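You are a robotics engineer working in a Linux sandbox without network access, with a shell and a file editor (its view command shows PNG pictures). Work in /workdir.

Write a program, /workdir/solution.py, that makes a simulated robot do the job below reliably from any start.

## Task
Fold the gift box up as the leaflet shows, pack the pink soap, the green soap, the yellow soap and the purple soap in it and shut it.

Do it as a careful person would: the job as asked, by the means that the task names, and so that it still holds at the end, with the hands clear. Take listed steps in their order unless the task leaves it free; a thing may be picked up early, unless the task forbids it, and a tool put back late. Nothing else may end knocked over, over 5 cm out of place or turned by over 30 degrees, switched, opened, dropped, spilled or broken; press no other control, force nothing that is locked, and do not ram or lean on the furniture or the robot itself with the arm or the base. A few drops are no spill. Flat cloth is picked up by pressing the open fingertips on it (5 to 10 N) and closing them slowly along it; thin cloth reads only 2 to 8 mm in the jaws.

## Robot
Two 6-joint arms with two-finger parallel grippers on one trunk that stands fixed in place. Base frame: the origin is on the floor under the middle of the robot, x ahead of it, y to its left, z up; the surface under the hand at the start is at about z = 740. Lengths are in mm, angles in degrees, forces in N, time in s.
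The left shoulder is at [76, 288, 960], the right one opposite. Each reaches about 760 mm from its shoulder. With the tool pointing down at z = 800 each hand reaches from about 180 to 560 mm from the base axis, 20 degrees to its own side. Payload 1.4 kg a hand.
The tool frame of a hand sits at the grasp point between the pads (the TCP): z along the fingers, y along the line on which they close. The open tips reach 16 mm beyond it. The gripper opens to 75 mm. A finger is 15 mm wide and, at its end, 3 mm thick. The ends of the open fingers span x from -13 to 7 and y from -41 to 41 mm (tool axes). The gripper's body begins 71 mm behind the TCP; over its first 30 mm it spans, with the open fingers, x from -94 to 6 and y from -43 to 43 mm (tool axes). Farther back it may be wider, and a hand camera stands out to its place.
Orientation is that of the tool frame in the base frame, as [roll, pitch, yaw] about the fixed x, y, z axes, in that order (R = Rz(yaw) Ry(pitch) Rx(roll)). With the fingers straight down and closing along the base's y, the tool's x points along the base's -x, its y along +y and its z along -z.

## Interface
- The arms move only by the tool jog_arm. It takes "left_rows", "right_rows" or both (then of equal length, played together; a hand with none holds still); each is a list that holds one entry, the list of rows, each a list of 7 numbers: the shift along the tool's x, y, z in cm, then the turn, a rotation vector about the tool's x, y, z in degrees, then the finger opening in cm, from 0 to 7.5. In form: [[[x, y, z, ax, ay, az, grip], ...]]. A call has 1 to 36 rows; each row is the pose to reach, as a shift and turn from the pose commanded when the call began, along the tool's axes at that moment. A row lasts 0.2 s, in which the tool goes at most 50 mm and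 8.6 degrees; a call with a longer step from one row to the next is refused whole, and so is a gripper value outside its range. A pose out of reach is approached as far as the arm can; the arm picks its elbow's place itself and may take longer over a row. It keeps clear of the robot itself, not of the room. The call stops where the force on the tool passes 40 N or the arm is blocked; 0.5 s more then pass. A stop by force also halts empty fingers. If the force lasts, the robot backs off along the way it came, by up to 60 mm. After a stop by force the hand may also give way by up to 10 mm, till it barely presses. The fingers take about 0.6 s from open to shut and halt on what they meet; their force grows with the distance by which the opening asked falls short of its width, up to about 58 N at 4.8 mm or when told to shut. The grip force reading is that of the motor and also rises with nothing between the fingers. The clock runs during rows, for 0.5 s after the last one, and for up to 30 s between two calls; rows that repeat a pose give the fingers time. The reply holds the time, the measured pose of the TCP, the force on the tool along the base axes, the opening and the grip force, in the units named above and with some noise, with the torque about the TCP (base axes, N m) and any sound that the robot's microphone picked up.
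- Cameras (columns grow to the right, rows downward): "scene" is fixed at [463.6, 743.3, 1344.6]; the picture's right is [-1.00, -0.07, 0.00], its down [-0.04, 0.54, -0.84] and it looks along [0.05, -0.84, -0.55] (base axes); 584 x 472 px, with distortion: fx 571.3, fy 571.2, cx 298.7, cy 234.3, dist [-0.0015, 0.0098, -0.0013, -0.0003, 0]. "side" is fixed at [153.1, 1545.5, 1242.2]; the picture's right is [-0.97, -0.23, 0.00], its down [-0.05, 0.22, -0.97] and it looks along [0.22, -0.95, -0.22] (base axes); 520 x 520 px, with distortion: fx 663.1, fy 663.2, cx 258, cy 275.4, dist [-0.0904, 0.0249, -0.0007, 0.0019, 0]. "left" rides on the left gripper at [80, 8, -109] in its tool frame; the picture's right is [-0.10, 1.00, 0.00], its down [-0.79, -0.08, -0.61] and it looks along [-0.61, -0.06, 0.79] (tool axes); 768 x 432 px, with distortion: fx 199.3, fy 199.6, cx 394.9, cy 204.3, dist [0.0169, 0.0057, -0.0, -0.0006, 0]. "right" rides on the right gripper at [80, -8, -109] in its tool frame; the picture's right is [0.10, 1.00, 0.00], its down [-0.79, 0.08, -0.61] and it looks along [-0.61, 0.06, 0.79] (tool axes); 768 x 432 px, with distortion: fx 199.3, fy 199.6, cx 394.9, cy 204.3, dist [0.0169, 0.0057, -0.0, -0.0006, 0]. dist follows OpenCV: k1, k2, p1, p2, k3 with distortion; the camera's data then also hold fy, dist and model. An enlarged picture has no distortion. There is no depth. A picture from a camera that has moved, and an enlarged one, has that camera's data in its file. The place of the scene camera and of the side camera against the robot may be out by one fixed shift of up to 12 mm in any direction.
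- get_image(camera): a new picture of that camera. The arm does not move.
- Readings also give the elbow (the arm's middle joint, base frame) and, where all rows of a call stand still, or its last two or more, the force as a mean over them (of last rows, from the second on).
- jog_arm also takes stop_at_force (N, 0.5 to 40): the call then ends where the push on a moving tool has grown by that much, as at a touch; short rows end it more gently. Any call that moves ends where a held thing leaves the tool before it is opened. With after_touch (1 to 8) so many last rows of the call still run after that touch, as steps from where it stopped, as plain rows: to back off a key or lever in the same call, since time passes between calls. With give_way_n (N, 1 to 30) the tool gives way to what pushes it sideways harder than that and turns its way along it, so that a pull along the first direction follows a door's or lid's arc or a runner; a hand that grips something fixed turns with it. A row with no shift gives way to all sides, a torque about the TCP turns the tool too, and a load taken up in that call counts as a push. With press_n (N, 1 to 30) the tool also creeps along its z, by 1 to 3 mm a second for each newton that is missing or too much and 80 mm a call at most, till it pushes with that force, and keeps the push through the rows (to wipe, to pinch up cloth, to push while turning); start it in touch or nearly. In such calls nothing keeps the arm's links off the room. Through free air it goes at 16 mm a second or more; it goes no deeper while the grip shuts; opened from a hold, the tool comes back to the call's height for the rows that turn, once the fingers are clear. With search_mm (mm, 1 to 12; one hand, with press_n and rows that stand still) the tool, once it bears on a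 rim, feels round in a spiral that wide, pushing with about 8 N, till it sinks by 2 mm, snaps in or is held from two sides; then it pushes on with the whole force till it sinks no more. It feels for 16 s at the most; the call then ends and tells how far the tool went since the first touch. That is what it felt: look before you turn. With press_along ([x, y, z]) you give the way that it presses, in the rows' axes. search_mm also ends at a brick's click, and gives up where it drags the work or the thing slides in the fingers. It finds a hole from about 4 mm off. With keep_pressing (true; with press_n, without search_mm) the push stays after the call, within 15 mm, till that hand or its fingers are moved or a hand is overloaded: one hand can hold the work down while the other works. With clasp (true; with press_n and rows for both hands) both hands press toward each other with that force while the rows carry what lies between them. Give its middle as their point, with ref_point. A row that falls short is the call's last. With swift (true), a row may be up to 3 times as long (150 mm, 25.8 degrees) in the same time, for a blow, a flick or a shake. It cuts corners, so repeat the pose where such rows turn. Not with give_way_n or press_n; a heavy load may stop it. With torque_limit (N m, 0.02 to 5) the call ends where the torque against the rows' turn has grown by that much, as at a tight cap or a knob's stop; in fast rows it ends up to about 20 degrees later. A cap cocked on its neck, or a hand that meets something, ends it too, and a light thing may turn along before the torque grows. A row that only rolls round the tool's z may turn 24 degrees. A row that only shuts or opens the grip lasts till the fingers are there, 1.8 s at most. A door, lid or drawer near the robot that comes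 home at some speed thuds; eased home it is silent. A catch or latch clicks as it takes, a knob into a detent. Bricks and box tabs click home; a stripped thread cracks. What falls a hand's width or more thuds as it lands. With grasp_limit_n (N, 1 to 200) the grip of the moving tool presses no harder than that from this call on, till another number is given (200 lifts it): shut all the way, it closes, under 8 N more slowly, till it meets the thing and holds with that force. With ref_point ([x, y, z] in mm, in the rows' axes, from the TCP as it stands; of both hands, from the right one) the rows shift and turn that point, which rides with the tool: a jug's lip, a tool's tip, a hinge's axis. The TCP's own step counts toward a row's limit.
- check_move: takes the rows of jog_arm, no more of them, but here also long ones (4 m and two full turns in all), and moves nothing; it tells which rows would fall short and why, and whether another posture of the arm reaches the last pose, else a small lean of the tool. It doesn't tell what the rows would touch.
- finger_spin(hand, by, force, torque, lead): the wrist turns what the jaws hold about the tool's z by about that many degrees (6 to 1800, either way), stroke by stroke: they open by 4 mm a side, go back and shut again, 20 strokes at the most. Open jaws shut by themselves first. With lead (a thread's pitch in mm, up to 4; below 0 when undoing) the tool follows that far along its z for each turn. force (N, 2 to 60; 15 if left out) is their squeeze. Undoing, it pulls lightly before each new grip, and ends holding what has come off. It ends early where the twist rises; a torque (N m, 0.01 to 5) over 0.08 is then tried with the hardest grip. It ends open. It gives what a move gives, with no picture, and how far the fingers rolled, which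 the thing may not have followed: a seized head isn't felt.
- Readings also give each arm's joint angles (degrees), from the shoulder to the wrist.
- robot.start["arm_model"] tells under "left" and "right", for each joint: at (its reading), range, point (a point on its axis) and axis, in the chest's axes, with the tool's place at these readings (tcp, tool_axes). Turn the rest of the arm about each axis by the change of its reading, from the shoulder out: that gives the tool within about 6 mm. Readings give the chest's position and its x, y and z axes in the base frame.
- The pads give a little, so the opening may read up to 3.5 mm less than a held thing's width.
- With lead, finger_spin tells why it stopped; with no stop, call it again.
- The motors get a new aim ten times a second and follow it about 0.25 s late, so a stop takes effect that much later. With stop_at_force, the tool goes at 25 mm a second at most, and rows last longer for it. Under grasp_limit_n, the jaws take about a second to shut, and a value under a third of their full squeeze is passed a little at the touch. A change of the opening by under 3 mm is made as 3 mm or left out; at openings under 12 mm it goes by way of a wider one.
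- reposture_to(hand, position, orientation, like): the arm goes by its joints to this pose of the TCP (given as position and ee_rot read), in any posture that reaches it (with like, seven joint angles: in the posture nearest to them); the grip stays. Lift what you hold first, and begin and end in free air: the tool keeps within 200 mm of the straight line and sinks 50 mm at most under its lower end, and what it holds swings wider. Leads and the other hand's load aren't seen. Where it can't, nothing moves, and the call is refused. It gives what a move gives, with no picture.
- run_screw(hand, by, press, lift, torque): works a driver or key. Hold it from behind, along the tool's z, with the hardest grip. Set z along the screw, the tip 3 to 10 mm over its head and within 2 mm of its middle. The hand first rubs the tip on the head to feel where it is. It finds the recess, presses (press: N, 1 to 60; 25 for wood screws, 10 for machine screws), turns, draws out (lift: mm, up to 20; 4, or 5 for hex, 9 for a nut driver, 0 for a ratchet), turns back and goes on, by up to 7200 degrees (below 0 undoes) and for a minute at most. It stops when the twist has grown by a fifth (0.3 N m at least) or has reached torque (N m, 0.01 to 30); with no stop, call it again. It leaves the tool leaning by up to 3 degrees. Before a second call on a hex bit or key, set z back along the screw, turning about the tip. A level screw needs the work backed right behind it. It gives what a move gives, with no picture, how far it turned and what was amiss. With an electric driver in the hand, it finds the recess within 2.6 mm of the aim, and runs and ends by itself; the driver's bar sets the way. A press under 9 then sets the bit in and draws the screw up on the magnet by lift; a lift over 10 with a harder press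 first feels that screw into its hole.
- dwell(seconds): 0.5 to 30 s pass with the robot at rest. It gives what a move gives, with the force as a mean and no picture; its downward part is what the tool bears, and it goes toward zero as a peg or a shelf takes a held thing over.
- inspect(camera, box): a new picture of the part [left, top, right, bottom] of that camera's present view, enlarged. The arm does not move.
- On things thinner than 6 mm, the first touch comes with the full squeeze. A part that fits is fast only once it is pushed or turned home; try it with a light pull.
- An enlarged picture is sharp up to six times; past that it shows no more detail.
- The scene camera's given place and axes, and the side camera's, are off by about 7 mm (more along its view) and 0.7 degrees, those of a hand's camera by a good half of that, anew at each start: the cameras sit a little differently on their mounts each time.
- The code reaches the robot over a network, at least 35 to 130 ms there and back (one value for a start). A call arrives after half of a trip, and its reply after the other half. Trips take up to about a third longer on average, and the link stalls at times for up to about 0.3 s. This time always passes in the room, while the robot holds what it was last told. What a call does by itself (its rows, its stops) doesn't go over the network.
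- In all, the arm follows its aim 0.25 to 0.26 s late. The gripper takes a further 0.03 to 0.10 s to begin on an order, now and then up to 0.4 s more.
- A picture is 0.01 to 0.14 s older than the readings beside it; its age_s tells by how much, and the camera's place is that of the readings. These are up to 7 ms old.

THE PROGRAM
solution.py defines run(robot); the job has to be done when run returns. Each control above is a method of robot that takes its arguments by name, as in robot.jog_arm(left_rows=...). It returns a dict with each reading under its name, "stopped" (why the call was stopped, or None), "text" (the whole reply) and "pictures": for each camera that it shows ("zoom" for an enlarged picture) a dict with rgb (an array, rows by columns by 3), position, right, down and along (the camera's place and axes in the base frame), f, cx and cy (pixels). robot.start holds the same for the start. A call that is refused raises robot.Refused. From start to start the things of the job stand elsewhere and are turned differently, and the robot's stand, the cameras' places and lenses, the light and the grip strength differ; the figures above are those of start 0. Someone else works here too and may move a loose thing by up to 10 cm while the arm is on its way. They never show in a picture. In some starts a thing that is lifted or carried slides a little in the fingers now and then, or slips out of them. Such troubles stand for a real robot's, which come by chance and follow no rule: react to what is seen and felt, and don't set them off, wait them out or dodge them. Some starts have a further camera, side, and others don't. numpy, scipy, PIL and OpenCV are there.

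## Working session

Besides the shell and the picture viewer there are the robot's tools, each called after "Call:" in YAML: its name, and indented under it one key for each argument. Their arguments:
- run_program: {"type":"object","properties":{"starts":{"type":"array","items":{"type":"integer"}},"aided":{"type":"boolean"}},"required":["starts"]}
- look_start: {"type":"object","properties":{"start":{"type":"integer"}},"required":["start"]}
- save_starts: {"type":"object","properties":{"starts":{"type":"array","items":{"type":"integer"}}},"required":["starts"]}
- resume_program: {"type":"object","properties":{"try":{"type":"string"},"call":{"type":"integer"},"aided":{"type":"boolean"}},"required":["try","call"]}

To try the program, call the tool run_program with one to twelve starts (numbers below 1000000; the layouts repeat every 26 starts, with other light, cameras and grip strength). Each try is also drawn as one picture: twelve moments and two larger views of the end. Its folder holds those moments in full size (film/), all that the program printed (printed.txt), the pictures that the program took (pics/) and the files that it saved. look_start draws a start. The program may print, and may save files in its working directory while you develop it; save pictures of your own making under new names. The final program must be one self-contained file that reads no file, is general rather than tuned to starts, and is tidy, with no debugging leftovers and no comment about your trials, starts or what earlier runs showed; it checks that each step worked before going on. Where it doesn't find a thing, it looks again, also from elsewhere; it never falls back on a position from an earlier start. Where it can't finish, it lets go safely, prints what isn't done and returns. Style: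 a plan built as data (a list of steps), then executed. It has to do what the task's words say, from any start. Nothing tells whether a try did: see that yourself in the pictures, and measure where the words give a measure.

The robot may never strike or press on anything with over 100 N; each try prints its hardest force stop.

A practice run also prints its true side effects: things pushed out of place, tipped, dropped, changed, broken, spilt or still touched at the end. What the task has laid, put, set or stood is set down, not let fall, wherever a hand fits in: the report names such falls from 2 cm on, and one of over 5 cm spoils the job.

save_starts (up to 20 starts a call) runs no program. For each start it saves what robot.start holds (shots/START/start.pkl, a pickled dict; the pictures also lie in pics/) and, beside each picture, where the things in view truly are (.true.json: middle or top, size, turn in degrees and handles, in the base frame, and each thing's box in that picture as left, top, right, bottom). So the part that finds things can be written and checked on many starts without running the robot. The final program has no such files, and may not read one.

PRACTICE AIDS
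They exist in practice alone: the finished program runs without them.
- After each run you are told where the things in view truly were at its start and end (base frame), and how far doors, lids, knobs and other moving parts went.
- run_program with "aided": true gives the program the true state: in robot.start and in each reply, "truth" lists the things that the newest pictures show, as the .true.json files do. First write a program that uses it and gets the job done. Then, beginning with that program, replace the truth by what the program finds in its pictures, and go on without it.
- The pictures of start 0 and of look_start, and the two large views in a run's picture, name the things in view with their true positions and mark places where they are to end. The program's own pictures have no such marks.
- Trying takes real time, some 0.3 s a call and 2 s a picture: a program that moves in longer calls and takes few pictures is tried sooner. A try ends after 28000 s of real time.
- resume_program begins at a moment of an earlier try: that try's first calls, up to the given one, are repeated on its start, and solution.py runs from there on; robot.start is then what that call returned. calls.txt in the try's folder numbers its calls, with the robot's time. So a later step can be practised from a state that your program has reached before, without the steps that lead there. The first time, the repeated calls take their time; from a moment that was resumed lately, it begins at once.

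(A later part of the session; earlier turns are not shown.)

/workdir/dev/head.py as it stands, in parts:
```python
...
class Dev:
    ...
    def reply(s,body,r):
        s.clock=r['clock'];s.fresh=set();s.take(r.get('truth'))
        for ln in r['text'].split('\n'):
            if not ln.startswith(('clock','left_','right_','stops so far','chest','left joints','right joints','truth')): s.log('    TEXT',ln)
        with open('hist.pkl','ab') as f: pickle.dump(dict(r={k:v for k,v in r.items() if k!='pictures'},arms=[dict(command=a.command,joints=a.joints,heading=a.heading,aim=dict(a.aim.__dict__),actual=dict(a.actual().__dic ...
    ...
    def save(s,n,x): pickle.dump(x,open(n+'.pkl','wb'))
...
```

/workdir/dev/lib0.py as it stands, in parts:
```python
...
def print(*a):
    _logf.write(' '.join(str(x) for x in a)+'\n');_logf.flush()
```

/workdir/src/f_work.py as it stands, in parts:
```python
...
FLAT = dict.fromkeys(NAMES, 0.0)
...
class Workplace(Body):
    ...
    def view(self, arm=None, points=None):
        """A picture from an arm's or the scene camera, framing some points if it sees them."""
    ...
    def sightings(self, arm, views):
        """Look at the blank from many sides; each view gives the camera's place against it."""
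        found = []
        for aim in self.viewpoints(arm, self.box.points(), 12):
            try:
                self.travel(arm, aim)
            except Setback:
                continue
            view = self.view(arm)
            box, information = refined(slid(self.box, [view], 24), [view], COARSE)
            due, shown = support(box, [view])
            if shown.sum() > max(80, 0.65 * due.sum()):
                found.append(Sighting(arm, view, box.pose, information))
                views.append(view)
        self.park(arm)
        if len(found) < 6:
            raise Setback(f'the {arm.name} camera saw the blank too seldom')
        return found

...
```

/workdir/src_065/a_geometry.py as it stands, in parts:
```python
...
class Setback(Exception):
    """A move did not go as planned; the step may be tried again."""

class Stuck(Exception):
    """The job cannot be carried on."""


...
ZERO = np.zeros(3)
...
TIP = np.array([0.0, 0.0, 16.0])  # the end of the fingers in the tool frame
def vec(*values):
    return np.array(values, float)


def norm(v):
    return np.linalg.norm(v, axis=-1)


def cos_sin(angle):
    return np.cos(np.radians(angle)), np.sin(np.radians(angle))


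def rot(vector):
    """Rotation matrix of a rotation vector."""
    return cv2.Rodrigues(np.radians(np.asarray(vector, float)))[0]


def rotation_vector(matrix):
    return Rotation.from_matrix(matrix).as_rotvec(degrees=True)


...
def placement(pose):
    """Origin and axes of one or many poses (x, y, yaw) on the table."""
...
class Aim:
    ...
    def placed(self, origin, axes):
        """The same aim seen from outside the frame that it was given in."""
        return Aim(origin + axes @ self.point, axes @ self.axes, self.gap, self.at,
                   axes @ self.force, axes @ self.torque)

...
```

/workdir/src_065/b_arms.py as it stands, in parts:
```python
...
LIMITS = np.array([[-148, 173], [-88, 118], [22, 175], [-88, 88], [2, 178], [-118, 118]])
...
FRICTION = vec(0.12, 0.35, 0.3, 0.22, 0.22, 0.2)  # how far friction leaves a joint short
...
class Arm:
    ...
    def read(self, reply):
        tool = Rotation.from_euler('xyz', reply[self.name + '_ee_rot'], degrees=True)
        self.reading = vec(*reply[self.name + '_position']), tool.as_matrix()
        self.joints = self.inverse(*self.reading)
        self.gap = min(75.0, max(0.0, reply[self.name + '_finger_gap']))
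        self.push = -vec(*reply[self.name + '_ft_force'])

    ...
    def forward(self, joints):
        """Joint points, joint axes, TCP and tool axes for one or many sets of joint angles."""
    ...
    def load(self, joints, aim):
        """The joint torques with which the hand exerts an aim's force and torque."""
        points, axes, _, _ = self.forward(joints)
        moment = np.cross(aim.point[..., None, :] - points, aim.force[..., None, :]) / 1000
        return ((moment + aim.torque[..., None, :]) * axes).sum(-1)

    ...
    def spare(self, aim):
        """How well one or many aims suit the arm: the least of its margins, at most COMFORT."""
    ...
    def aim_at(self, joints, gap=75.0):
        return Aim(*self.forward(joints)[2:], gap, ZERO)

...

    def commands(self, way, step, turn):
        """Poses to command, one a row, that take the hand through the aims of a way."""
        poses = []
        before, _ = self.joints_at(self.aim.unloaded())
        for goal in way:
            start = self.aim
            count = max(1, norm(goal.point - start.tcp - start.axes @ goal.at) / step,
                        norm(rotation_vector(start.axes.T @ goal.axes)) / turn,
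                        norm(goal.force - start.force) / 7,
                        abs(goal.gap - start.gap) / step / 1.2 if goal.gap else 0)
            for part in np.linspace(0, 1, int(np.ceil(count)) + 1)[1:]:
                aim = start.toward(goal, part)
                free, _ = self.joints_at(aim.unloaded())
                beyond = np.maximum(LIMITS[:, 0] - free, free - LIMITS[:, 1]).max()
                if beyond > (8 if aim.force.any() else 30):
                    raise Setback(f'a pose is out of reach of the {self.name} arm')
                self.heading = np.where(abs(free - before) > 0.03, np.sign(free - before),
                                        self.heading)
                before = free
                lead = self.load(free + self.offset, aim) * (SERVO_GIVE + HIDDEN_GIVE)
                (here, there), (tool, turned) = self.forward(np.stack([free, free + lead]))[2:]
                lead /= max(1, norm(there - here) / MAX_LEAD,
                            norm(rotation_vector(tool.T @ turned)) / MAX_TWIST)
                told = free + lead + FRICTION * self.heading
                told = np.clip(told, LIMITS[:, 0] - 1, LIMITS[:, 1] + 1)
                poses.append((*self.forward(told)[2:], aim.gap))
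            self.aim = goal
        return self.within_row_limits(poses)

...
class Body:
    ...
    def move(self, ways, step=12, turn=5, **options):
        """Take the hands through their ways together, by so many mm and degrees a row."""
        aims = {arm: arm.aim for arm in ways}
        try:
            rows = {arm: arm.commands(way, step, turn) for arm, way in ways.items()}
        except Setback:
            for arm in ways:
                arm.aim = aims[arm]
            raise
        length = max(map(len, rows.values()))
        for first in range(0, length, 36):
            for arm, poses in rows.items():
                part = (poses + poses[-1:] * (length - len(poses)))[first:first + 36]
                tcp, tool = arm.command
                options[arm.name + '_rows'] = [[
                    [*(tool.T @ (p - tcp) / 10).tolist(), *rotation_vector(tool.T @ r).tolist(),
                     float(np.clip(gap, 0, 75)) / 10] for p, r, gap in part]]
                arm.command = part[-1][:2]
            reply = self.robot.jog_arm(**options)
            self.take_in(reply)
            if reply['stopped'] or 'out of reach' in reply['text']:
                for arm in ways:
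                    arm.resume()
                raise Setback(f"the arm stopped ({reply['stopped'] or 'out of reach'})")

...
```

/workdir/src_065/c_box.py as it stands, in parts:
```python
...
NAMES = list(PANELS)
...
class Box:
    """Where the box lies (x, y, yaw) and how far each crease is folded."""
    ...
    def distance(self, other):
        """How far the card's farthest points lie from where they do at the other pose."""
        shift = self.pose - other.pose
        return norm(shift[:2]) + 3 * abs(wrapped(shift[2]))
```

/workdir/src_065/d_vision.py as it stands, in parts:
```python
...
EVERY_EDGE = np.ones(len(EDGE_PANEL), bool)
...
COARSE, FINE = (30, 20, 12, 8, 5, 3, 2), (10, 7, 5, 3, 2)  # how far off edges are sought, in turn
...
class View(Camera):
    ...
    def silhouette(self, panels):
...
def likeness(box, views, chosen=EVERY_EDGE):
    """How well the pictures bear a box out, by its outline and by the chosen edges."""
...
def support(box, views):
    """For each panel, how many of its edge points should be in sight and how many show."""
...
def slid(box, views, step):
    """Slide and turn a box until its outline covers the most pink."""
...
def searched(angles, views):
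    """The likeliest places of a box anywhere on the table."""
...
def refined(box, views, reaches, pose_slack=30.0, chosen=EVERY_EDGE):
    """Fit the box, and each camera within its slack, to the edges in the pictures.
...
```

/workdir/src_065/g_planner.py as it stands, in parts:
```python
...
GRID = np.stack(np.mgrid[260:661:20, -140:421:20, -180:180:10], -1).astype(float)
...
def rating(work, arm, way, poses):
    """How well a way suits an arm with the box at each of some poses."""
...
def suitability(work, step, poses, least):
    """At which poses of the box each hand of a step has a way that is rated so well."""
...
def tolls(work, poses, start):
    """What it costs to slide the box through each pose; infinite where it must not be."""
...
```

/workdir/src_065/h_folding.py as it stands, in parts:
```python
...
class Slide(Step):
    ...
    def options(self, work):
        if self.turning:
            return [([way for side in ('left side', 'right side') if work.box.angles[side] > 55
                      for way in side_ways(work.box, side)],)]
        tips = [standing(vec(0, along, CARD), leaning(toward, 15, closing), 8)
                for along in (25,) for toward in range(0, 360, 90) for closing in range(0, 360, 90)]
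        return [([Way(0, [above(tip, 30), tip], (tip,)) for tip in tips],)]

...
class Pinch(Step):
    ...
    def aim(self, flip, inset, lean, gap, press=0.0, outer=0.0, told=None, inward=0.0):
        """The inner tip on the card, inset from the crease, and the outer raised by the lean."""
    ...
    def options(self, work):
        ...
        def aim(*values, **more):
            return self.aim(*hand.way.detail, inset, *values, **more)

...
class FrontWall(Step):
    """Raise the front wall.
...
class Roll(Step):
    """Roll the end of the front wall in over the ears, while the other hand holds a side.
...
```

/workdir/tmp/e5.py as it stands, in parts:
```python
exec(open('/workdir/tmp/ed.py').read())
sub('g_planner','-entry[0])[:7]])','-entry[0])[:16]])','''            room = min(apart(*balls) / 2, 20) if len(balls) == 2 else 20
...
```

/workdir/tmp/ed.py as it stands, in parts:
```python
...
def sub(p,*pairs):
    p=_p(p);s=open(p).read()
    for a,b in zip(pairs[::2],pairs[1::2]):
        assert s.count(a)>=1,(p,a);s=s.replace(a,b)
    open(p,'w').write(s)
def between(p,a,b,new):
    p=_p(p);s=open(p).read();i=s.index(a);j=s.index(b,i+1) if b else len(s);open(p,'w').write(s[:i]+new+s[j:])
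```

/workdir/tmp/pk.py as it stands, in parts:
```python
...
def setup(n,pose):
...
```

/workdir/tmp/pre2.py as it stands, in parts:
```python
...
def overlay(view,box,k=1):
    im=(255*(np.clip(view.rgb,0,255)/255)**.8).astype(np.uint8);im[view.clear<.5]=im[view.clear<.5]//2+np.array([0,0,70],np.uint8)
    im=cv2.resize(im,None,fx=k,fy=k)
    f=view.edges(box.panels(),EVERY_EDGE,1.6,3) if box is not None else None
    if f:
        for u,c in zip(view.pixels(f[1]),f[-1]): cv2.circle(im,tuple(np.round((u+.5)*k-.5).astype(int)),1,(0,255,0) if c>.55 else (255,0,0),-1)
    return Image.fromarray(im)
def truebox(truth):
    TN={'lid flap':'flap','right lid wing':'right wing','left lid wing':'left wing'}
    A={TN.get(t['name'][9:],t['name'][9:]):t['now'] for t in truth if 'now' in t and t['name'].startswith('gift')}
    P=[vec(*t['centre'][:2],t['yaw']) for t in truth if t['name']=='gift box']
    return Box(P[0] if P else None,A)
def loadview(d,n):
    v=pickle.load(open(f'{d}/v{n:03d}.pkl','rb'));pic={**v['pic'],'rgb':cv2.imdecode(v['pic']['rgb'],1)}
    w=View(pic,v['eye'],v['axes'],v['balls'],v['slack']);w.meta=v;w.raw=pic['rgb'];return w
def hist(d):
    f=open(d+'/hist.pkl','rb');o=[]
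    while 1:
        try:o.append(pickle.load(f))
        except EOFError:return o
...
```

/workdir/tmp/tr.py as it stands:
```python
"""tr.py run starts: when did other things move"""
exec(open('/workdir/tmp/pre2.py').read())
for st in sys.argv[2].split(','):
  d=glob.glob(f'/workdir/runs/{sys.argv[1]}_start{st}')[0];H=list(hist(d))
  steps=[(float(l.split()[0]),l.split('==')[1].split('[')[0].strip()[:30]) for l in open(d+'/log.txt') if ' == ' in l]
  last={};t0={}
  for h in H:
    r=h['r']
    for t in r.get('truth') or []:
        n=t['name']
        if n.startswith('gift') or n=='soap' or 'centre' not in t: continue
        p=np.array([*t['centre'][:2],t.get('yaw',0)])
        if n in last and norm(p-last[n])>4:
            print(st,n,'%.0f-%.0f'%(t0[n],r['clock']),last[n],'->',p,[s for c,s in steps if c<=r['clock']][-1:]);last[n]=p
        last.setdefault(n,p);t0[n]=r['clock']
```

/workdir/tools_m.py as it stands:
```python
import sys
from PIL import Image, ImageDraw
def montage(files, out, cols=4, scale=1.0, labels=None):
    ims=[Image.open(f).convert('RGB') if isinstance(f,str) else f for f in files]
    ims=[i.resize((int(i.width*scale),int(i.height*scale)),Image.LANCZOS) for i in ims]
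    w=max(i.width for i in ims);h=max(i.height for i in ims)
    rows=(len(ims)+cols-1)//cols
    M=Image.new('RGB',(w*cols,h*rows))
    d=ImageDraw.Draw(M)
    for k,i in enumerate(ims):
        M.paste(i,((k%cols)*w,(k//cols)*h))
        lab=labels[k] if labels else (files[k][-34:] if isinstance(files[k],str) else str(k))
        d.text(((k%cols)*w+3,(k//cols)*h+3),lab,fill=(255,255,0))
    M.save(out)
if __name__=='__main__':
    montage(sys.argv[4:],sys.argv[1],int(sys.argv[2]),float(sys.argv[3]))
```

```bash
cd /workdir; sed -i "s/if n.startswith('gift') or n=='soap' or 'centre' not in t: continue/if n.startswith('gift') or 'centre' not in t or sum(u['name']==n for u in r['truth'])>1 or n in('soap','wing nut'): continue/" tmp/tr.py; python3 tmp/tr.py 065 42,27,37,39,43,26,35,48,31 | cut -c1-150 | awk '{k=$1 $2 $3; if(c[k]++<5) print}' | head -30; W=170 ./lg 065 24 '.' 30
```

```text
42 soap tray 1448-1505 [ 441. -133.  138.] -> [ 466. -183.  116.] ['shut the lid']
27 soap tray 654-818 [447. -50. -72.] -> [444. -57. -74.] ['roll the front wall over the e']
27 long wall 68-1049 [ 659. -350. -180.] -> [ 659. -400. -180.] ['roll the front wall over the e']
27 soap tray 2118-2144 [444. -57. -74.] -> [448. -71. -74.] ['shut the lid']
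27 soap tray 2232-2253 [448. -71. -74.] -> [456. -88. -75.] ['shut the lid']
27 soap tray 2281-2308 [456. -88. -75.] -> [ 463. -107.  -75.] ['shut the lid']
27 short wall 1828-2318 [ 659. -250. -180.] -> [ 659. -300. -180.] ['shut the lid']
37 soap tray 698-878 [ 514. -170. -175.] -> [ 506. -176. -171.] ['roll the front wall over the e']
37 soap tray 1185-1375 [ 506. -176. -171.] -> [ 514. -213. -172.] ['roll the front wall over the e']
 201 STUCK the blank cannot be made out
```

```bash
cd /workdir; cat runs/065_start24/printed.txt | cut -c1-200; ls runs/065_start24/v*.pkl | wc -l; cat src/d_vision.py; cat tmp/pre2.py
```

```text
Stopped: the blank cannot be made out. Not done: fold the left side up, fold the right side up, fold the left front ear in, fold the right front ear in, fold the left back ear in, fold the right back 
57


# ---------------------------------------------------------------- seeing the box

EVERY_EDGE = np.ones(len(EDGE_PANEL), bool)
CORNERS = np.vstack(OUTLINES)
CORNER_PANEL = np.repeat(np.arange(len(NAMES)), [len(outline) for outline in OUTLINES])
CORNER_STARTS = np.cumsum([len(outline) for outline in OUTLINES])[:-1]
COARSE, FINE = (30, 20, 12, 8, 5, 3, 2), (10, 7, 5, 3, 2)  # how far off edges are sought, in turn
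SHRINK = 3  # silhouettes are compared in pictures this much smaller


def camera_pose(picture):
    u, _, v = np.linalg.svd(np.stack([picture[key] for key in ('right', 'down', 'along')], 1))
    return vec(*picture['position']), u @ v


def sample(image, pixels, outside=0):
    grid = np.asarray(pixels, np.float32)
    values = cv2.remap(image, grid.reshape(-1, 1, 2) if grid.ndim == 2 else grid, None,
                       cv2.INTER_LINEAR, borderValue=outside)
    return values.reshape(grid.shape[:-1] + image.shape[2:])


class Camera:
    """A pinhole camera at a place in the base frame."""

    def __init__(self, picture, eye, axes):
        self.eye, self.axes = eye, axes
        self.focal = picture['f']
        self.centre = vec(picture['cx'], picture['cy'])
        self.size = vec(*picture['rgb'].shape[1::-1])

    def depth(self, points):
        return (points - self.eye) @ self.axes[:, 2]

    def pixels(self, points):
        local = (points - self.eye) @ self.axes
        flat = local[..., :2] / np.maximum(local[..., 2:], 10)
        return np.clip(flat * self.focal + self.centre, -9000, 9000)

    def covers(self, points):
        pixels = self.pixels(points)
        return (self.depth(points) > 20) & ((pixels > 2) & (pixels < self.size - 3)).all(-1)

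    def sees(self, points, balls):
        """Which points lie in the picture and behind none of the balls."""
        rays, middles = points - self.eye, balls[:, :3] - self.eye
        along = rays / norm(rays)[:, None] @ middles.T
        behind = (along > 0) & (norm(middles) ** 2 - along ** 2 < (balls[:, 3] + 5) ** 2)
        behind &= (norm(middles) > 1.5 * balls[:, 3]) & (along < norm(rays)[:, None])
        return self.covers(points) & ~behind.any(1)

    def on_level(self, pixels, height):
        """Where the rays through some pixels meet a level plane."""
        rays = (pixels - self.centre) / self.focal @ self.axes[:, :2].T + self.axes[:, 2]
        return self.eye + rays * (height - self.eye[2]) / np.minimum(rays[..., 2:], -1e-3)


class View(Camera):
    """An enlarged picture with the robot masked out.

    slack is by how many mm and degrees its camera may lie off the given place.
    """

    def __init__(self, picture, eye, axes, balls, slack):
        super().__init__(picture, eye, axes)
        self.slack = np.repeat(slack, 3)
        self.rgb = cv2.GaussianBlur(picture['rgb'].astype(np.float32), (0, 0), 0.7)
        self.clear = (picture['rgb'].max(2) > 0).astype(np.float32)
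        self.mask_out(balls)
        red, green, blue = np.moveaxis(self.rgb, 2, 0)
        glare = np.clip((red - 232) / 16, 0, 1) * np.clip((blue - green + 6) / 5, 0, 1)
        red = red + glare * np.maximum(1.22 * green - red, 0)
        level = cv2.blur(cv2.dilate(red, np.ones((9, 9), np.uint8)), (5, 5)) + 25
        self.shades = np.dstack([np.maximum((red - green) / level, -0.06), red / level,
                                 cv2.erode(self.clear, np.ones((3, 3), np.uint8))])
        pink = (red - green - np.maximum(green - blue, 0)) / (red + 25)
        self.pink = cv2.resize(np.clip((pink - 0.06) / 0.06, -1, 1) * self.clear, None,
                               fx=1 / SHRINK, fy=1 / SHRINK, interpolation=cv2.INTER_AREA)

    def mask_out(self, balls):
        turn = np.radians(np.arange(0, 360, 30))[:, None]
        for *middle, radius in balls:
            ray = middle - self.eye
            if norm(ray) > 1.5 * radius and self.depth(vec(*middle)) > -radius / 2:
                x, y, _ = tool_axes(ray, self.axes @ vec(0.8, 0.6, 0)).T
                rim = self.pixels(middle + (1.1 * radius + 3) * (np.cos(turn) * x + np.sin(turn) * y))
                cv2.fillConvexPoly(self.clear, cv2.convexHull(rim.astype(np.int32)), 0)

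    def silhouette(self, panels):
        axes, origins = panels
        corners = np.einsum('nij,nj->ni', axes[CORNER_PANEL], CORNERS) + origins[CORNER_PANEL]
        pixels = np.rint(((self.pixels(corners) + 0.5) / SHRINK - 0.5) * 8).astype(np.int32)
        mask = np.zeros(self.pink.shape, np.uint8)
        for outline in np.split(pixels, CORNER_STARTS):
            cv2.fillPoly(mask, [outline], 1, shift=3)
        return mask

    def overlap(self, panels):
        """The pink less the other area within the box's outline, in units of 150 square mm."""
        pixel = SHRINK * (self.eye[2] - TABLE) / max(0.5, -self.axes[2, 2]) / self.focal
        return self.pink[self.silhouette(panels) > 0].sum() * pixel ** 2 / 150

    def hidden(self, panels, points, own):
        axes, origins = panels
        eye = np.einsum('kji,kj->ki', axes, self.eye - origins)[:, None]
        rays = (points - self.eye) @ axes
        part = (np.sign(eye[..., 2]) * CARD / 2 - eye[..., 2]) / (rays[..., 2] + 1e-9)
        panel = np.arange(len(NAMES))[:, None]
        covers = panel_at(eye + rays * part[..., None]) == panel
        before = (part > 0) & (part < 1 - 2.5 / norm(points - self.eye))
        return (covers & before & (panel != own)).any(0)

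    def edges(self, panels, chosen, reach, steps):
        """Look for the chosen edges of the box within `reach` mm of where they should be.

        For each edge point in sight this gives its index, its place, the direction across it,
        the pixels per mm there, and how far off and how clearly an edge shows.
        """
        axes, origins = panels
        height = ((self.eye - origins) * axes[:, :, 2]).sum(1)
        face = np.sign(height)
        crease = EDGE_NEIGHBOUR >= 0
        index = np.flatnonzero(chosen & (~crease | (face[EDGE_PANEL] < face[EDGE_NEIGHBOUR])))
        panel = EDGE_PANEL[index]
        flat = EDGE_POINT[index] + EDGE_OUT[index] * crease[index, None] * 0.8
        flat[:, 2] = face[panel] * CARD / 2
        points = np.einsum('nij,nj->ni', axes[panel], flat) + origins[panel]
        out = np.einsum('nij,nj->ni', axes[panel], EDGE_OUT[index])
        across = np.cross(points - self.eye, np.cross(axes[panel, :, 2], out))
        across *= (np.sign((across * out).sum(1)) / norm(across))[:, None]
        pixels, normals = self.pixels(points), across @ self.axes[:, :2] / self.focal
        scale = 1 / (np.maximum(self.depth(points), 1) * norm(normals) + 1e-9)
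        normals /= norm(normals)[:, None] + 1e-9
        keep = self.covers(points) & (abs(height[panel]) > 0.12 * norm(points - self.eye))
        if keep.any():
            keep[keep] = sample(self.clear, pixels[keep]) > 0.99
            keep[keep] = ~self.hidden(panels, points[keep], panel[keep])
        if reach > 7 and keep.any():
            beyond = pixels[keep, None] + (normals * scale[:, None])[keep, None] * [[6], [reach]]
            keep[keep] = ~sample(self.silhouette(panels), beyond / SHRINK).any(1)
        if not keep.any():
            return None
        pixels, normals, scale = pixels[keep, None], normals[keep, None], scale[keep]
        span = np.maximum(reach * scale, 1.5)[:, None]
        places = np.linspace(-1, 1, 2 * steps + 1)
        half = np.maximum(1.0, span / steps)
        inner, outer = (sample(self.shades, pixels + normals * (span * places + d)[..., None])
                        for d in (-half, half))
        fall = inner - outer
        strength = np.maximum(fall[..., 0], 0.35 * abs(fall[..., 1]))
        strength *= (inner[..., 0] > 0.06) & (np.minimum(inner[..., 2], outer[..., 2]) > 0.99)
        best = (strength * (1 - 0.15 * places ** 2)).argmax(1)
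        clarity = np.minimum(strength[np.arange(len(best)), best] / 0.11, 1)
        return index[keep], points[keep], across[keep], scale, places[best] * span[:, 0] / scale, clarity


def likeness(box, views, chosen=EVERY_EDGE):
    """How well the pictures bear a box out, by its outline and by the chosen edges."""
    panels, total = box.panels(), 0.0
    for view in views:
        total += view.overlap(panels)
        found = view.edges(panels, chosen, 1.6, 2) if chosen.any() else None
        if found:
            total += (found[-1] - 0.4).sum()
    return total


def support(box, views):
    """For each panel, how many of its edge points should be in sight and how many show."""
    due, shown = np.zeros((2, len(NAMES)))
    for view in views:
        found = view.edges(box.panels(), EVERY_EDGE, 1.6, 3)
        if found:
            np.add.at(due, EDGE_PANEL[found[0]], 1)
            np.add.at(shown, EDGE_PANEL[found[0]], found[-1] > 0.55)
    return due, shown


def slid(box, views, step):
    """Slide and turn a box until its outline covers the most pink."""
    def value(pose):
        moved = Box(pose, box.angles)
        return likeness(moved, views, ~EVERY_EDGE) - 0.1 * moved.distance(box)

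    moves = np.vstack([np.eye(3), -np.eye(3)]) * [1, 1, 0.4]
    pose, best = box.pose, value(box.pose)
    while step > 2:
        values = [value(pose + move * step) for move in moves]
        if max(values) > best:
            pose, best = pose + moves[np.argmax(values)] * step, max(values)
        else:
            step /= 2
    return Box(pose, box.angles)


def searched(angles, views):
    """The likeliest places of a box anywhere on the table."""
    boxes = [Box(vec(*pose), angles) for pose in itertools.product(
        range(260, 720, 65), range(-150, 450, 65), range(-180, 180, 30))]
    boxes.sort(key=lambda box: -likeness(box, views, ~EVERY_EDGE))
    boxes = [slid(box, views, 24) for box in boxes[:10]]
    return sorted(boxes, key=lambda box: -likeness(box, views, ~EVERY_EDGE))


def edges_of(names):
    """The edges that move with any of these creases."""
    return MOVED_BY[:, [INDEX[name] for name in names]].any(1)[EDGE_PANEL]


def refined(box, views, reaches, pose_slack=30.0, chosen=EVERY_EDGE):
    """Fit the box, and each camera within its slack, to the edges in the pictures.

    Creases that have never been folded stay flat. The cameras are moved in place.
    Also gives the information matrix of the last camera.
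    """
    count = 3 + len(NAMES)
    slack = np.concatenate([[pose_slack] * 3, [5 if box.angles[name] else 1e-6 for name in NAMES],
                            *(view.slack for view in views)])
    total = np.zeros(len(slack))
    for reach in reaches:
        axes, origins = panels = box.panels()
        hinge_axes = np.einsum('kij,kj->ki', axes, CREASE_AXES) * np.pi / 180
        hinges = np.einsum('kij,kj->ki', axes, CREASE_POINTS) + origins
        rows, misses, noises = [np.zeros((0, len(slack)))], [[]], [[]]
        for k, view in enumerate(views):
            found = view.edges(panels, chosen, reach, 14)
            if found:
                index, points, across, scale, miss, _ = (part[found[-1] > 0.5] for part in found)
                row = np.zeros((len(index), len(slack)))
                row[:, :2] = across[:, :2]
                row[:, 2] = np.cross(points - origins[0], across)[:, 2] * np.pi / 180
                swing = np.cross(hinge_axes, points[:, None] - hinges)
                row[:, 3:count] = (swing * across[:, None]).sum(2) * MOVED_BY[EDGE_PANEL[index]]
                row[:, count + 6 * k:][:, :6] = -np.c_[
                    across, np.cross(points - view.eye, across) * np.pi / 180]
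                rows.append(row)
                misses.append(miss)
                noises.append(np.hypot(0.4 / scale, 0.2 + reach / 8))
        rows, misses, noises = map(np.concatenate, (rows, misses, noises))
        change = np.zeros(len(slack))
        for width in (4, 2.5, 2):
            weights = 1 / (1 + ((misses - rows @ change) / noises / width) ** 2) ** 2 / noises ** 2 / 4
            information = rows.T @ (rows * weights[:, None])
            change = np.linalg.solve(information + np.diag(slack ** -2.0),
                                     rows.T @ (weights * misses) - total / slack ** 2)
        total += change
        box = Box(box.pose + change[:3], {name: box.angles[name] and box.angles[name] + turn
                                          for name, turn in zip(NAMES, change[3:])})
        for view, shift in zip(views, change[count:].reshape(-1, 6)):
            view.eye, view.axes = view.eye + shift[:3], rot(shift[3:]) @ view.axes
    return box, information[-6:, -6:]


def any_angle(name):
    """All the folds that one crease may have."""
    return [{name: angle} for angle in np.arange(1, 131, 3.0)]


def swept(box, views, folds):
    """Try some folds in turn. Also tells by how much the best beats all unlike it."""
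    names, angles = list(folds[0]), np.array([list(fold.values()) for fold in folds])
    values = np.array([likeness(box.bent(fold), views, edges_of(names)) for fold in folds])
    values -= np.minimum(abs(angles - [box.angles[name] for name in names]).max(1) / 12, 3)
    best = values.argmax()
    return box.bent(folds[best]), values[best] - values[abs(angles - angles[best]).max(1) > 14].max()


def tracked(box, views, loose):
    """Fit the box anew, with one out of each loose list of folds. Also tells if the fit is sure."""
    steady = ~edges_of([name for folds in loose for name in folds[0]])
    cameras = [(view.eye, view.axes) for view in views]
    for start, reaches in ((box, FINE), (slid(box, views, 24), COARSE)):
        for view, camera in zip(views, cameras):
            view.eye, view.axes = camera
        found, _ = refined(start, views, reaches, chosen=steady)
        leads = []
        for folds in loose:
            found, lead = swept(found, views, folds)
            leads.append(lead)
        found, _ = refined(found, views, FINE[1:])
        due, shown = support(found, views)
        dev.fit = '%d %.2f %s' % (due.sum(), shown.sum() / max(1, due.sum()), np.round(leads).astype(int))  #D
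        if shown.sum() > max(60, 0.55 * due.sum()):
            return found, min(leads, default=9) > 5
    return box, False
import glob,pickle,json,time,sys
class _D:
    def __getattr__(s,n): return lambda *a,**k:None
dev=_D()
for f in sorted(glob.glob('/workdir/src/[a-y]_*.py')): exec(compile(open(f).read(),f,'exec'))
np.set_printoptions(suppress=True,precision=1,linewidth=200)
sys.path.insert(0,'/workdir')
from tools_m import montage
from PIL import Image
def overlay(view,box,k=1):
    im=(255*(np.clip(view.rgb,0,255)/255)**.8).astype(np.uint8);im[view.clear<.5]=im[view.clear<.5]//2+np.array([0,0,70],np.uint8)
    im=cv2.resize(im,None,fx=k,fy=k)
    f=view.edges(box.panels(),EVERY_EDGE,1.6,3) if box is not None else None
    if f:
        for u,c in zip(view.pixels(f[1]),f[-1]): cv2.circle(im,tuple(np.round((u+.5)*k-.5).astype(int)),1,(0,255,0) if c>.55 else (255,0,0),-1)
    return Image.fromarray(im)
def truebox(truth):
    TN={'lid flap':'flap','right lid wing':'right wing','left lid wing':'left wing'}
    A={TN.get(t['name'][9:],t['name'][9:]):t['now'] for t in truth if 'now' in t and t['name'].startswith('gift')}
    P=[vec(*t['centre'][:2],t['yaw']) for t in truth if t['name']=='gift box']
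    return Box(P[0] if P else None,A)
def loadview(d,n):
    v=pickle.load(open(f'{d}/v{n:03d}.pkl','rb'));pic={**v['pic'],'rgb':cv2.imdecode(v['pic']['rgb'],1)}
    w=View(pic,v['eye'],v['axes'],v['balls'],v['slack']);w.meta=v;w.raw=pic['rgb'];return w
def hist(d):
    f=open(d+'/hist.pkl','rb');o=[]
    while 1:
        try:o.append(pickle.load(f))
        except EOFError:return o
def start_of(d): return pickle.load(open('/workdir/shots/%d/start.pkl'%(int(d.split('start')[1].split('_')[0].strip('/'))%26),'rb'))
TRUE={0:(457,23,77),1:(432,251,0),2:(391,85,-64),3:(444,163,23),4:(421,198,48),5:(440,179,-9),6:(402,166,21),7:(490,179,-90),8:(437,77,-89),9:(417,64,5),10:(470,127,79),11:(577,180,41),12:(432,240,-13),13:(454,32,5),14:(505,203,132),15:(499,68,-8),16:(532,185,-67),17:(481,248,95),18:(452,226,32),19:(477,80,-42),20:(494,29,-27),21:(415,97,-96),22:(401,130,-90),23:(475,98,102),24:(502,113,-23),25:(475,129,-21)}
```

```bash
cd /workdir; cat > tmp/c24.py <<'E'
exec(open('/workdir/tmp/pre2.py').read())
d='/workdir/runs/065_start24';ims=[]
H=hist(d);T=[truebox(h['r']['truth']) for h in H if h['r'].get('truth')];print(T[0].pose,T[-1].pose)
box=Box(T[0].pose,FLAT)
for n in range(1,20):
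    v=loadview(d,n)
    b,_=refined(slid(box,[v],24),[v],COARSE);due,sh=support(b,[v]);print(n,v.meta['name'],'%.0f'%v.meta['clock'],b.pose,due.sum(),sh.sum(),v.raw.mean().round())
    if n in(1,2,3,6,10,16,17,18,19): ims.append(overlay(v,b).resize((512,288)))
W=Image.new('RGB',(1536,864))
for k,i in enumerate(ims): W.paste(i,(k%3*512,k//3*288))
W.save('tmp/o.png')
E
python3 tmp/c24.py; python3 - <<'E'
import pickle
print([(n,(v:=pickle.load(open('/workdir/runs/065_start24/v%03d.pkl'%n,'rb')))['name'][0],round(v['clock'])) for n in range(19,58)])
E
```

```text
[502. 113. -23.] [502. 113. -23.]
1 scene 0 [496.7 109.9 -23. ] 453.0 414.0 126.0
2 left 0 [500.8 111.8 -22.8] 241.0 215.0 111.0
3 right 0 [537.  123.4 -25.6] 318.0 127.0 133.0
4 left 15 [499.9 110.4 -23.1] 278.0 271.0 132.0
5 left 18 [499.6 113.3 -22.9] 336.0 334.0 137.0
6 left 21 [499.  116.7 -22.6] 308.0 307.0 116.0
7 left 24 [498.3 112.4 -23.5] 315.0 314.0 113.0
8 left 29 [505.6 115.9 -22.4] 332.0 307.0 124.0
9 left 33 [499.3 107.5 -22.8] 300.0 274.0 145.0
10 left 36 [506.5 112.5 -22.1] 330.0 325.0 144.0
11 left 39 [508.9 113.5 -21.5] 330.0 304.0 132.0
12 left 41 [503.4 109.3 -22.1] 291.0 272.0 131.0
13 left 44 [508.9 115.  -22.1] 381.0 352.0 128.0
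14 left 48 [500.2 111.1 -22.5] 302.0 294.0 144.0
15 left 50 [499.1 107.1 -23. ] 358.0 332.0 138.0
16 right 62 [522.6 146.2 -19. ] 438.0 142.0 128.0
17 right 65 [531.3 150.5 -22.8] 453.0 155.0 118.0
18 right 67 [553.7 182.3 -25.7] 376.0 68.0 125.0
19 right 70 [498.3 119.9 -26.4] 277.0 266.0 148.0
[(19, 'r', 70), (20, 'r', 72), (21, 'r', 76), (22, 'r', 80), (23, 'r', 84), (24, 'r', 89), (25, 'r', 92), (26, 'r', 94), (27, 'r', 97), (28, 's', 104), (29, 'l', 104), (30, 'r', 104), (31, 'l', 111), (32, 'l', 114), (33, 'l', 117), (34, 'l', 119), (35, 'l', 122), (36, 'l', 125), (37, 'l', 128), (38, 'l', 132), (39, 'l', 134), (40, 'l', 138), (41, 'l', 143), (42, 'l', 145), (43, 'r', 155), (44, 'r', 158), (45, 'r', 160), (46, 'r', 163), (47, 'r', 165), (48, 'r', 169), (49, 'r', 173), (50, 'r', 177), (51, 'r', 182), (52, 'r', 185), (53, 'r', 187), (54, 'r', 189), (55, 's', 196), (56, 'l', 196), (57, 'r', 196)]
```

View /workdir/tmp/o.png

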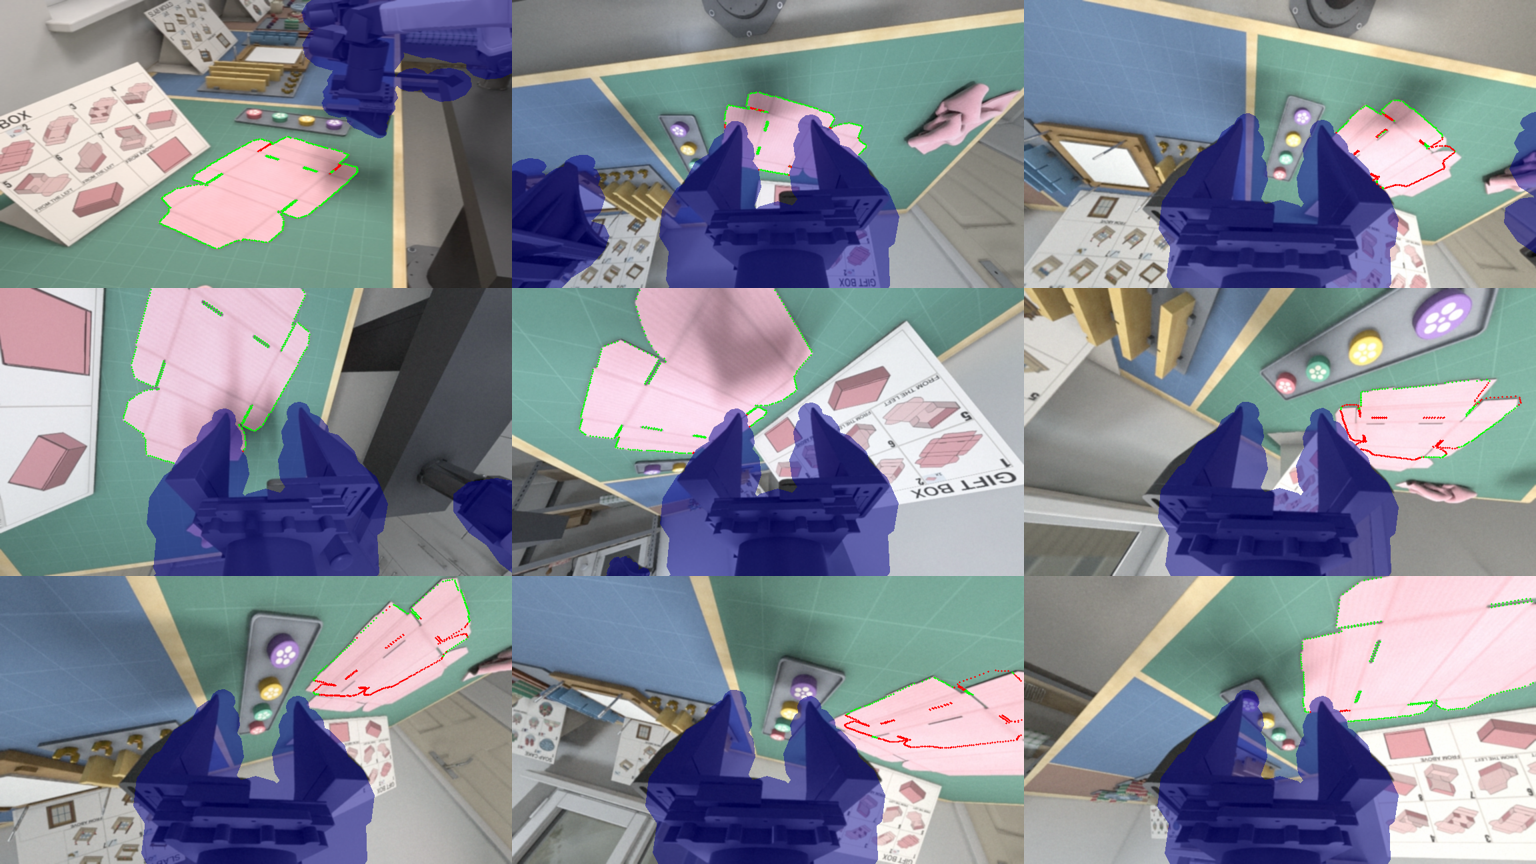

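```bash
cd /workdir; cat tmp/ed.py; python3 - <<'E'
exec(open('/workdir/tmp/ed.py').read())
between('d_vision','def slid(','def searched(','''def climbed(value, start, scale):
    """The nearest maximum of a function of three numbers, by steps that begin at their scale."""
    moves = np.vstack([np.diag(scale), -np.diag(scale)])
    best, step = value(start), 1.0
    while step > 0.1:
        values = [value(start + move * step) for move in moves]
        if max(values) > best:
            start, best = start + moves[np.argmax(values)] * step, max(values)
        else:
            step /= 2
    return start


def slid(box, views):
    """Slide and turn a box until its outline covers the most pink."""
    def value(pose):
        moved = Box(pose, box.angles)
        return likeness(moved, views, ~EVERY_EDGE) - 0.1 * moved.distance(box)

    return Box(climbed(value, box.pose, [24, 24, 9.6]), box.angles)


def swivel(view, box):
    """Turn the camera of a view until the box's outline covers the most pink."""
    axes, panels = view.axes, box.panels()

    def value(turn):
        view.axes = axes @ rot(turn)
        return view.pink[view.silhouette(panels) > 0].sum() - 3 * norm(turn)

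    view.axes = axes @ rot(climbed(value, ZERO, [3, 3, 3]))


''')
sub('d_vision','slid(box, views, 24) for box','slid(box, views) for box')
sub('d_vision','(slid(box, views, 24), COARSE)','(slid(box, views), COARSE)')
sub('f_work','''            box, information = refined(slid(self.box, [view], 24), [view], COARSE)
''','''            swivel(view, self.box)
            box, information = refined(self.box, [view], COARSE)
''')
E
cat > tmp/c25.py <<'E'
exec(open('/workdir/tmp/pre2.py').read())
for d in sorted(glob.glob('/workdir/runs/065_start*')):
  H=hist(d);box=Box(truebox([h['r']['truth'] for h in H if h['r'].get('truth')][0]).pose+[3,-3,.5],FLAT);o=[[],[]]
  for n in range(4,28):
    for k in(0,1):
        v=loadview(d,n)
        if v.meta['name']=='scene' or v.meta['slack'][0]<5: continue
        if k: swivel(v,box);b,_=refined(box,[v],COARSE)
        else: b,_=refined(slid(box,[v]),[v],COARSE)
        due,sh=support(b,[v]);o[k].append(sh.sum()/max(1,due.sum()))
  print(d[-7:],*['%d/%d min %.2f'%((np.array(x)>.65).sum(),len(x),min(x)) for x in o],sep=' | ')
E
python3 tmp/c25.py
```

```text
def _p(p): return '/workdir/'+(p if '.' in p else 'src/'+p+'.py')
def sub(p,*pairs):
    p=_p(p);s=open(p).read()
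    for a,b in zip(pairs[::2],pairs[1::2]):
        assert s.count(a)>=1,(p,a);s=s.replace(a,b)
    open(p,'w').write(s)
def between(p,a,b,new):
    p=_p(p);s=open(p).read();i=s.index(a);j=s.index(b,i+1) if b else len(s);open(p,'w').write(s[:i]+new+s[j:])
start24 | 16/24 min 0.19 | 24/24 min 0.88
start26 | 24/24 min 0.80 | 24/24 min 0.79
start27 | 24/24 min 0.78 | 24/24 min 0.79
start31 | 24/24 min 0.84 | 24/24 min 0.84
start35 | 24/24 min 0.80 | 24/24 min 0.80
start37 | 24/24 min 0.77 | 24/24 min 0.77
start39 | 24/24 min 0.87 | 24/24 min 0.86
start42 | 24/24 min 0.75 | 24/24 min 0.75
start43 | 24/24 min 0.70 | 24/24 min 0.70
start48 | 24/24 min 0.75 | 24/24 min 0.75
```

```bash
cd /workdir
cat tmp/pk.py | head -30; cat mockall; cat tmp/mock2.py 2>/dev/null | head -70
```

```text
exec(open('/workdir/tmp/pre2.py').read())
def setup(n,pose):
    st=pickle.load(open(f'/workdir/shots/{n}/start.pkl','rb'))
    class Rob: start=st
    w=Workplace(Rob());balls=np.vstack([a.balls(a.aim) for a in w.arms])
    V=[View(st['pictures'][c],*camera_pose(st['pictures'][c]),balls,sl) for c,sl in(('left',(10,3)),('right',(10,3)),('scene',(6,.6)))]
    b,_=refined(Box(vec(*TRUE[n]),FLAT),V,COARSE);w.table=Table(V,b)
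    A=dict(FLAT,**{k:90. for k in NAMES[1:]});A.update({'back wall':45,'lid':10,'flap':55});w.box=Box(vec(*pose),A)
    w.soaps={c:vec(*t['centre'][:2],SOAP_TOP) for c,t in zip(HUES,[t for t in json.load(open(f'/workdir/shots/{n}/pics/000_right.true.json'))['things'] if t['name']=='soap'])}
    return w
if __name__=='__main__':
  for n in range(26):
    w=setup(n,(450,130,0));o=[]
    for c in HUES:
        s=Pack(c);a=s.taking(w)
        if a: o.append('%s t%.0f sp%.0f'%(s.arm(w).name[0],np.degrees(np.arccos(-a.axes[2,2])),s.arm(w).spare(a)))
        else: o.append('NONE')
        del w.soaps[c]
    print(n,o)
  w=setup(13,(450,130,0));s=Pack('purple')
  for k,slot in enumerate(SLOTS):
    print(slot,[(cl,t) for cl in range(0,360,15) for t in (-28,-20,-12,-4) if s.fits(Aim(vec(*slot,CARD+5),leaning(0,0,cl,t)),np.delete(SLOTS,k,0))])
    ways=[Way(0,[above(a,62),a],(cl,t)) for cl in range(0,360,15) for t in (-28,-20,-12,-4) if s.fits(a:=Aim(vec(*slot,CARD+5),leaning(0,0,cl,t),50),np.delete(SLOTS,k,0))]
    print('  clear',[x.detail for x in clear_ways(w.box,ways)])
#!/bin/bash
cd /workdir; export OMP_NUM_THREADS=1 OPENBLAS_NUM_THREADS=1
L=${@:-$(seq 0 25)}; echo $L | tr ' ' '\n' | xargs -P2 -n1 python3 dev/mock.py > tmp/mock.txt 2>&1
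grep -v "^[0-9]* (.*Sh[rl][rl] |" tmp/mock.txt | cut -c1-260; grep "Sh[rl][rl] |" tmp/mock.txt | sort -n | awk '{n=gsub(/>/,">"); printf "%s:%d ", $1, n}'
```

```bash
cd /workdir; cat > tmp/rf.py <<'E'
__name__='x';exec(open('/workdir/tmp/pk.py').read())
w=setup(1,(450,130,0));A=dict(FLAT);A.update({'front wall':47,'wall top':3,'inner wall':3,'left side':78,'right side':78,**{n:80 for n in NAMES if 'ear' in n}});w.box=Box(w.box.pose,A)
poses=GRID.reshape(-1,3);toll=tolls(w,poses,norm(poses-w.box.pose).argmin());P=poses[np.isfinite(toll)];print(len(P))
r=Roll()
for arm in w.arms:
  Q=P[arm.side*cos_sin(P[:,2])[0]>.2]
  for parts in r.options(w)[:1]:
    ways=parts[0];n=len(ways[0].aims)
    S=np.array([[arm.spare(a.placed(*placement(Q))) for a in way.aims] for way in ways])
    print(arm.name,len(Q),'each',[(S[:,k].max(0)>4.5).sum() for k in range(n)],'all',(S.min(1).max(0)>4.5).sum(),'without',[(np.delete(S,k,1).min(1).max(0)>4.5).sum() for k in range(n)], 'w/o 0-3',(S[:,4:].min(1).max(0)>4.5).sum())
    R=np.array([rating(w,arm,way,Q) for way in ways]).max(0);print(' rated',(R>4.5).sum(),(R>8).sum())
for st in (r,FrontWall()): print(st,[suitability(w,st,P,l).sum() for l in(3,4.5,8)])
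E
python3 tmp/rf.py | sed 's/np.int64//g'
```

```text
4781
left 1746 each [(695), (835), (1254), (1421), (1654), (1606)] all 565 without [(698), (565), (565), (565), (565), (665)] w/o 0-3 1514
 rated 554 427
right 2229 each [(1241), (1307), (1438), (1388), (1083), (145)] all 84 without [(89), (84), (84), (84), (84), (754)] w/o 0-3 139
 rated 82 34
roll the front wall over the ears [(117), (98), (45)]
raise the front wall [(629), (579), (481)]
```

```bash
cd /workdir; python3 - <<'E'
exec(open('/workdir/tmp/ed.py').read())
sub('a_geometry','''class Stuck(Exception):''','''class Slip(Setback):
    """What was between the fingers has left them."""


class Stuck(Exception):''')
sub('b_arms','''    def commands(self, way, step, turn):''','''    def within_limits(self, joints, at):
        """Joint angles within their limits that keep a point of the tool in place, if not its axes."""
        def pose(angles):
            tcp, tool = self.forward(angles)[2:]
            return np.r_[tcp + tool @ at, 30 * tool.ravel()]

        low, high = (LIMITS + [-1, 1]).T
        clipped, wanted = np.clip(joints, low, high), pose(joints)
        if (clipped == joints).all():
            return joints
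        return least_squares(lambda angles: pose(angles) - wanted, clipped, bounds=(low, high),
                             method='dogbox', xtol=1e-4).x

    def commands(self, way, step, turn):''',
'''(8 if aim.force.any() else 30)''','''(14 if aim.force.any() else 30)''',
'''                told = free + lead + FRICTION * self.heading
                told = np.clip(told, LIMITS[:, 0] - 1, LIMITS[:, 1] + 1)
''','''                told = self.within_limits(free + lead + FRICTION * self.heading, aim.at)
''',
'''                raise Setback(f"the arm stopped ({reply['stopped'] or 'out of reach'})")''',
'''                trouble = Slip if 'held thing left' in reply['text'] else Setback
                raise trouble(f"the arm stopped ({reply['stopped'] or 'out of reach'})")''')
E
cat > tmp/wl.py <<'E'
__name__='x';exec(open('/workdir/tmp/pk.py').read())
w=setup(1,(450,130,0));a=w.arms[1]
for q in ([0,40,60,98,90,0],[0,10,120,100,70,0],[0,60,10,80,90,0],[0,30,80,70,90,128],[0,30,80,70,-8,30]):
    q=vec(*q);t=time.time();r=a.within_limits(q,TIP);A,B=a.aim_at(q),a.aim_at(r)
    print(q,r,norm(A.tcp+A.axes@TIP-B.tcp-B.axes@TIP).round(1),rotation_vector(A.axes.T@B.axes),'%.0f ms'%(1000*(time.time()-t)))
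E
python3 tmp/wl.py
```

```text
[ 0. 40. 60. 98. 90.  0.] [ 0.  32.1 70.  89.  90.   0. ] 0.8 [ 0.  -6.9  0. ] 7 ms
[  0.  10. 120. 100.  70.   0.] [  0.8 -15.6 125.3  89.   70.7   8.3] 14.9 [ -1.  -29.2  -3.1] 26 ms
[ 0. 60. 10. 80. 90.  0.] [-0.  54.6 21.  74.2 90.  -0. ] 0.0 [-0.  -0.2  0. ] 6 ms
[  0.  30.  80.  70.  90. 128.] [ -1.9  31.3  78.5  70.4  87.  119. ] 0.5 [ 1.8  2.4 -7.1] 5 ms
[ 0. 30. 80. 70. -8. 30.] [-0.8 32.9 69.5 89.   1.  18.7] 0.0 [ 7.5 -5.   0. ] 7 ms
```

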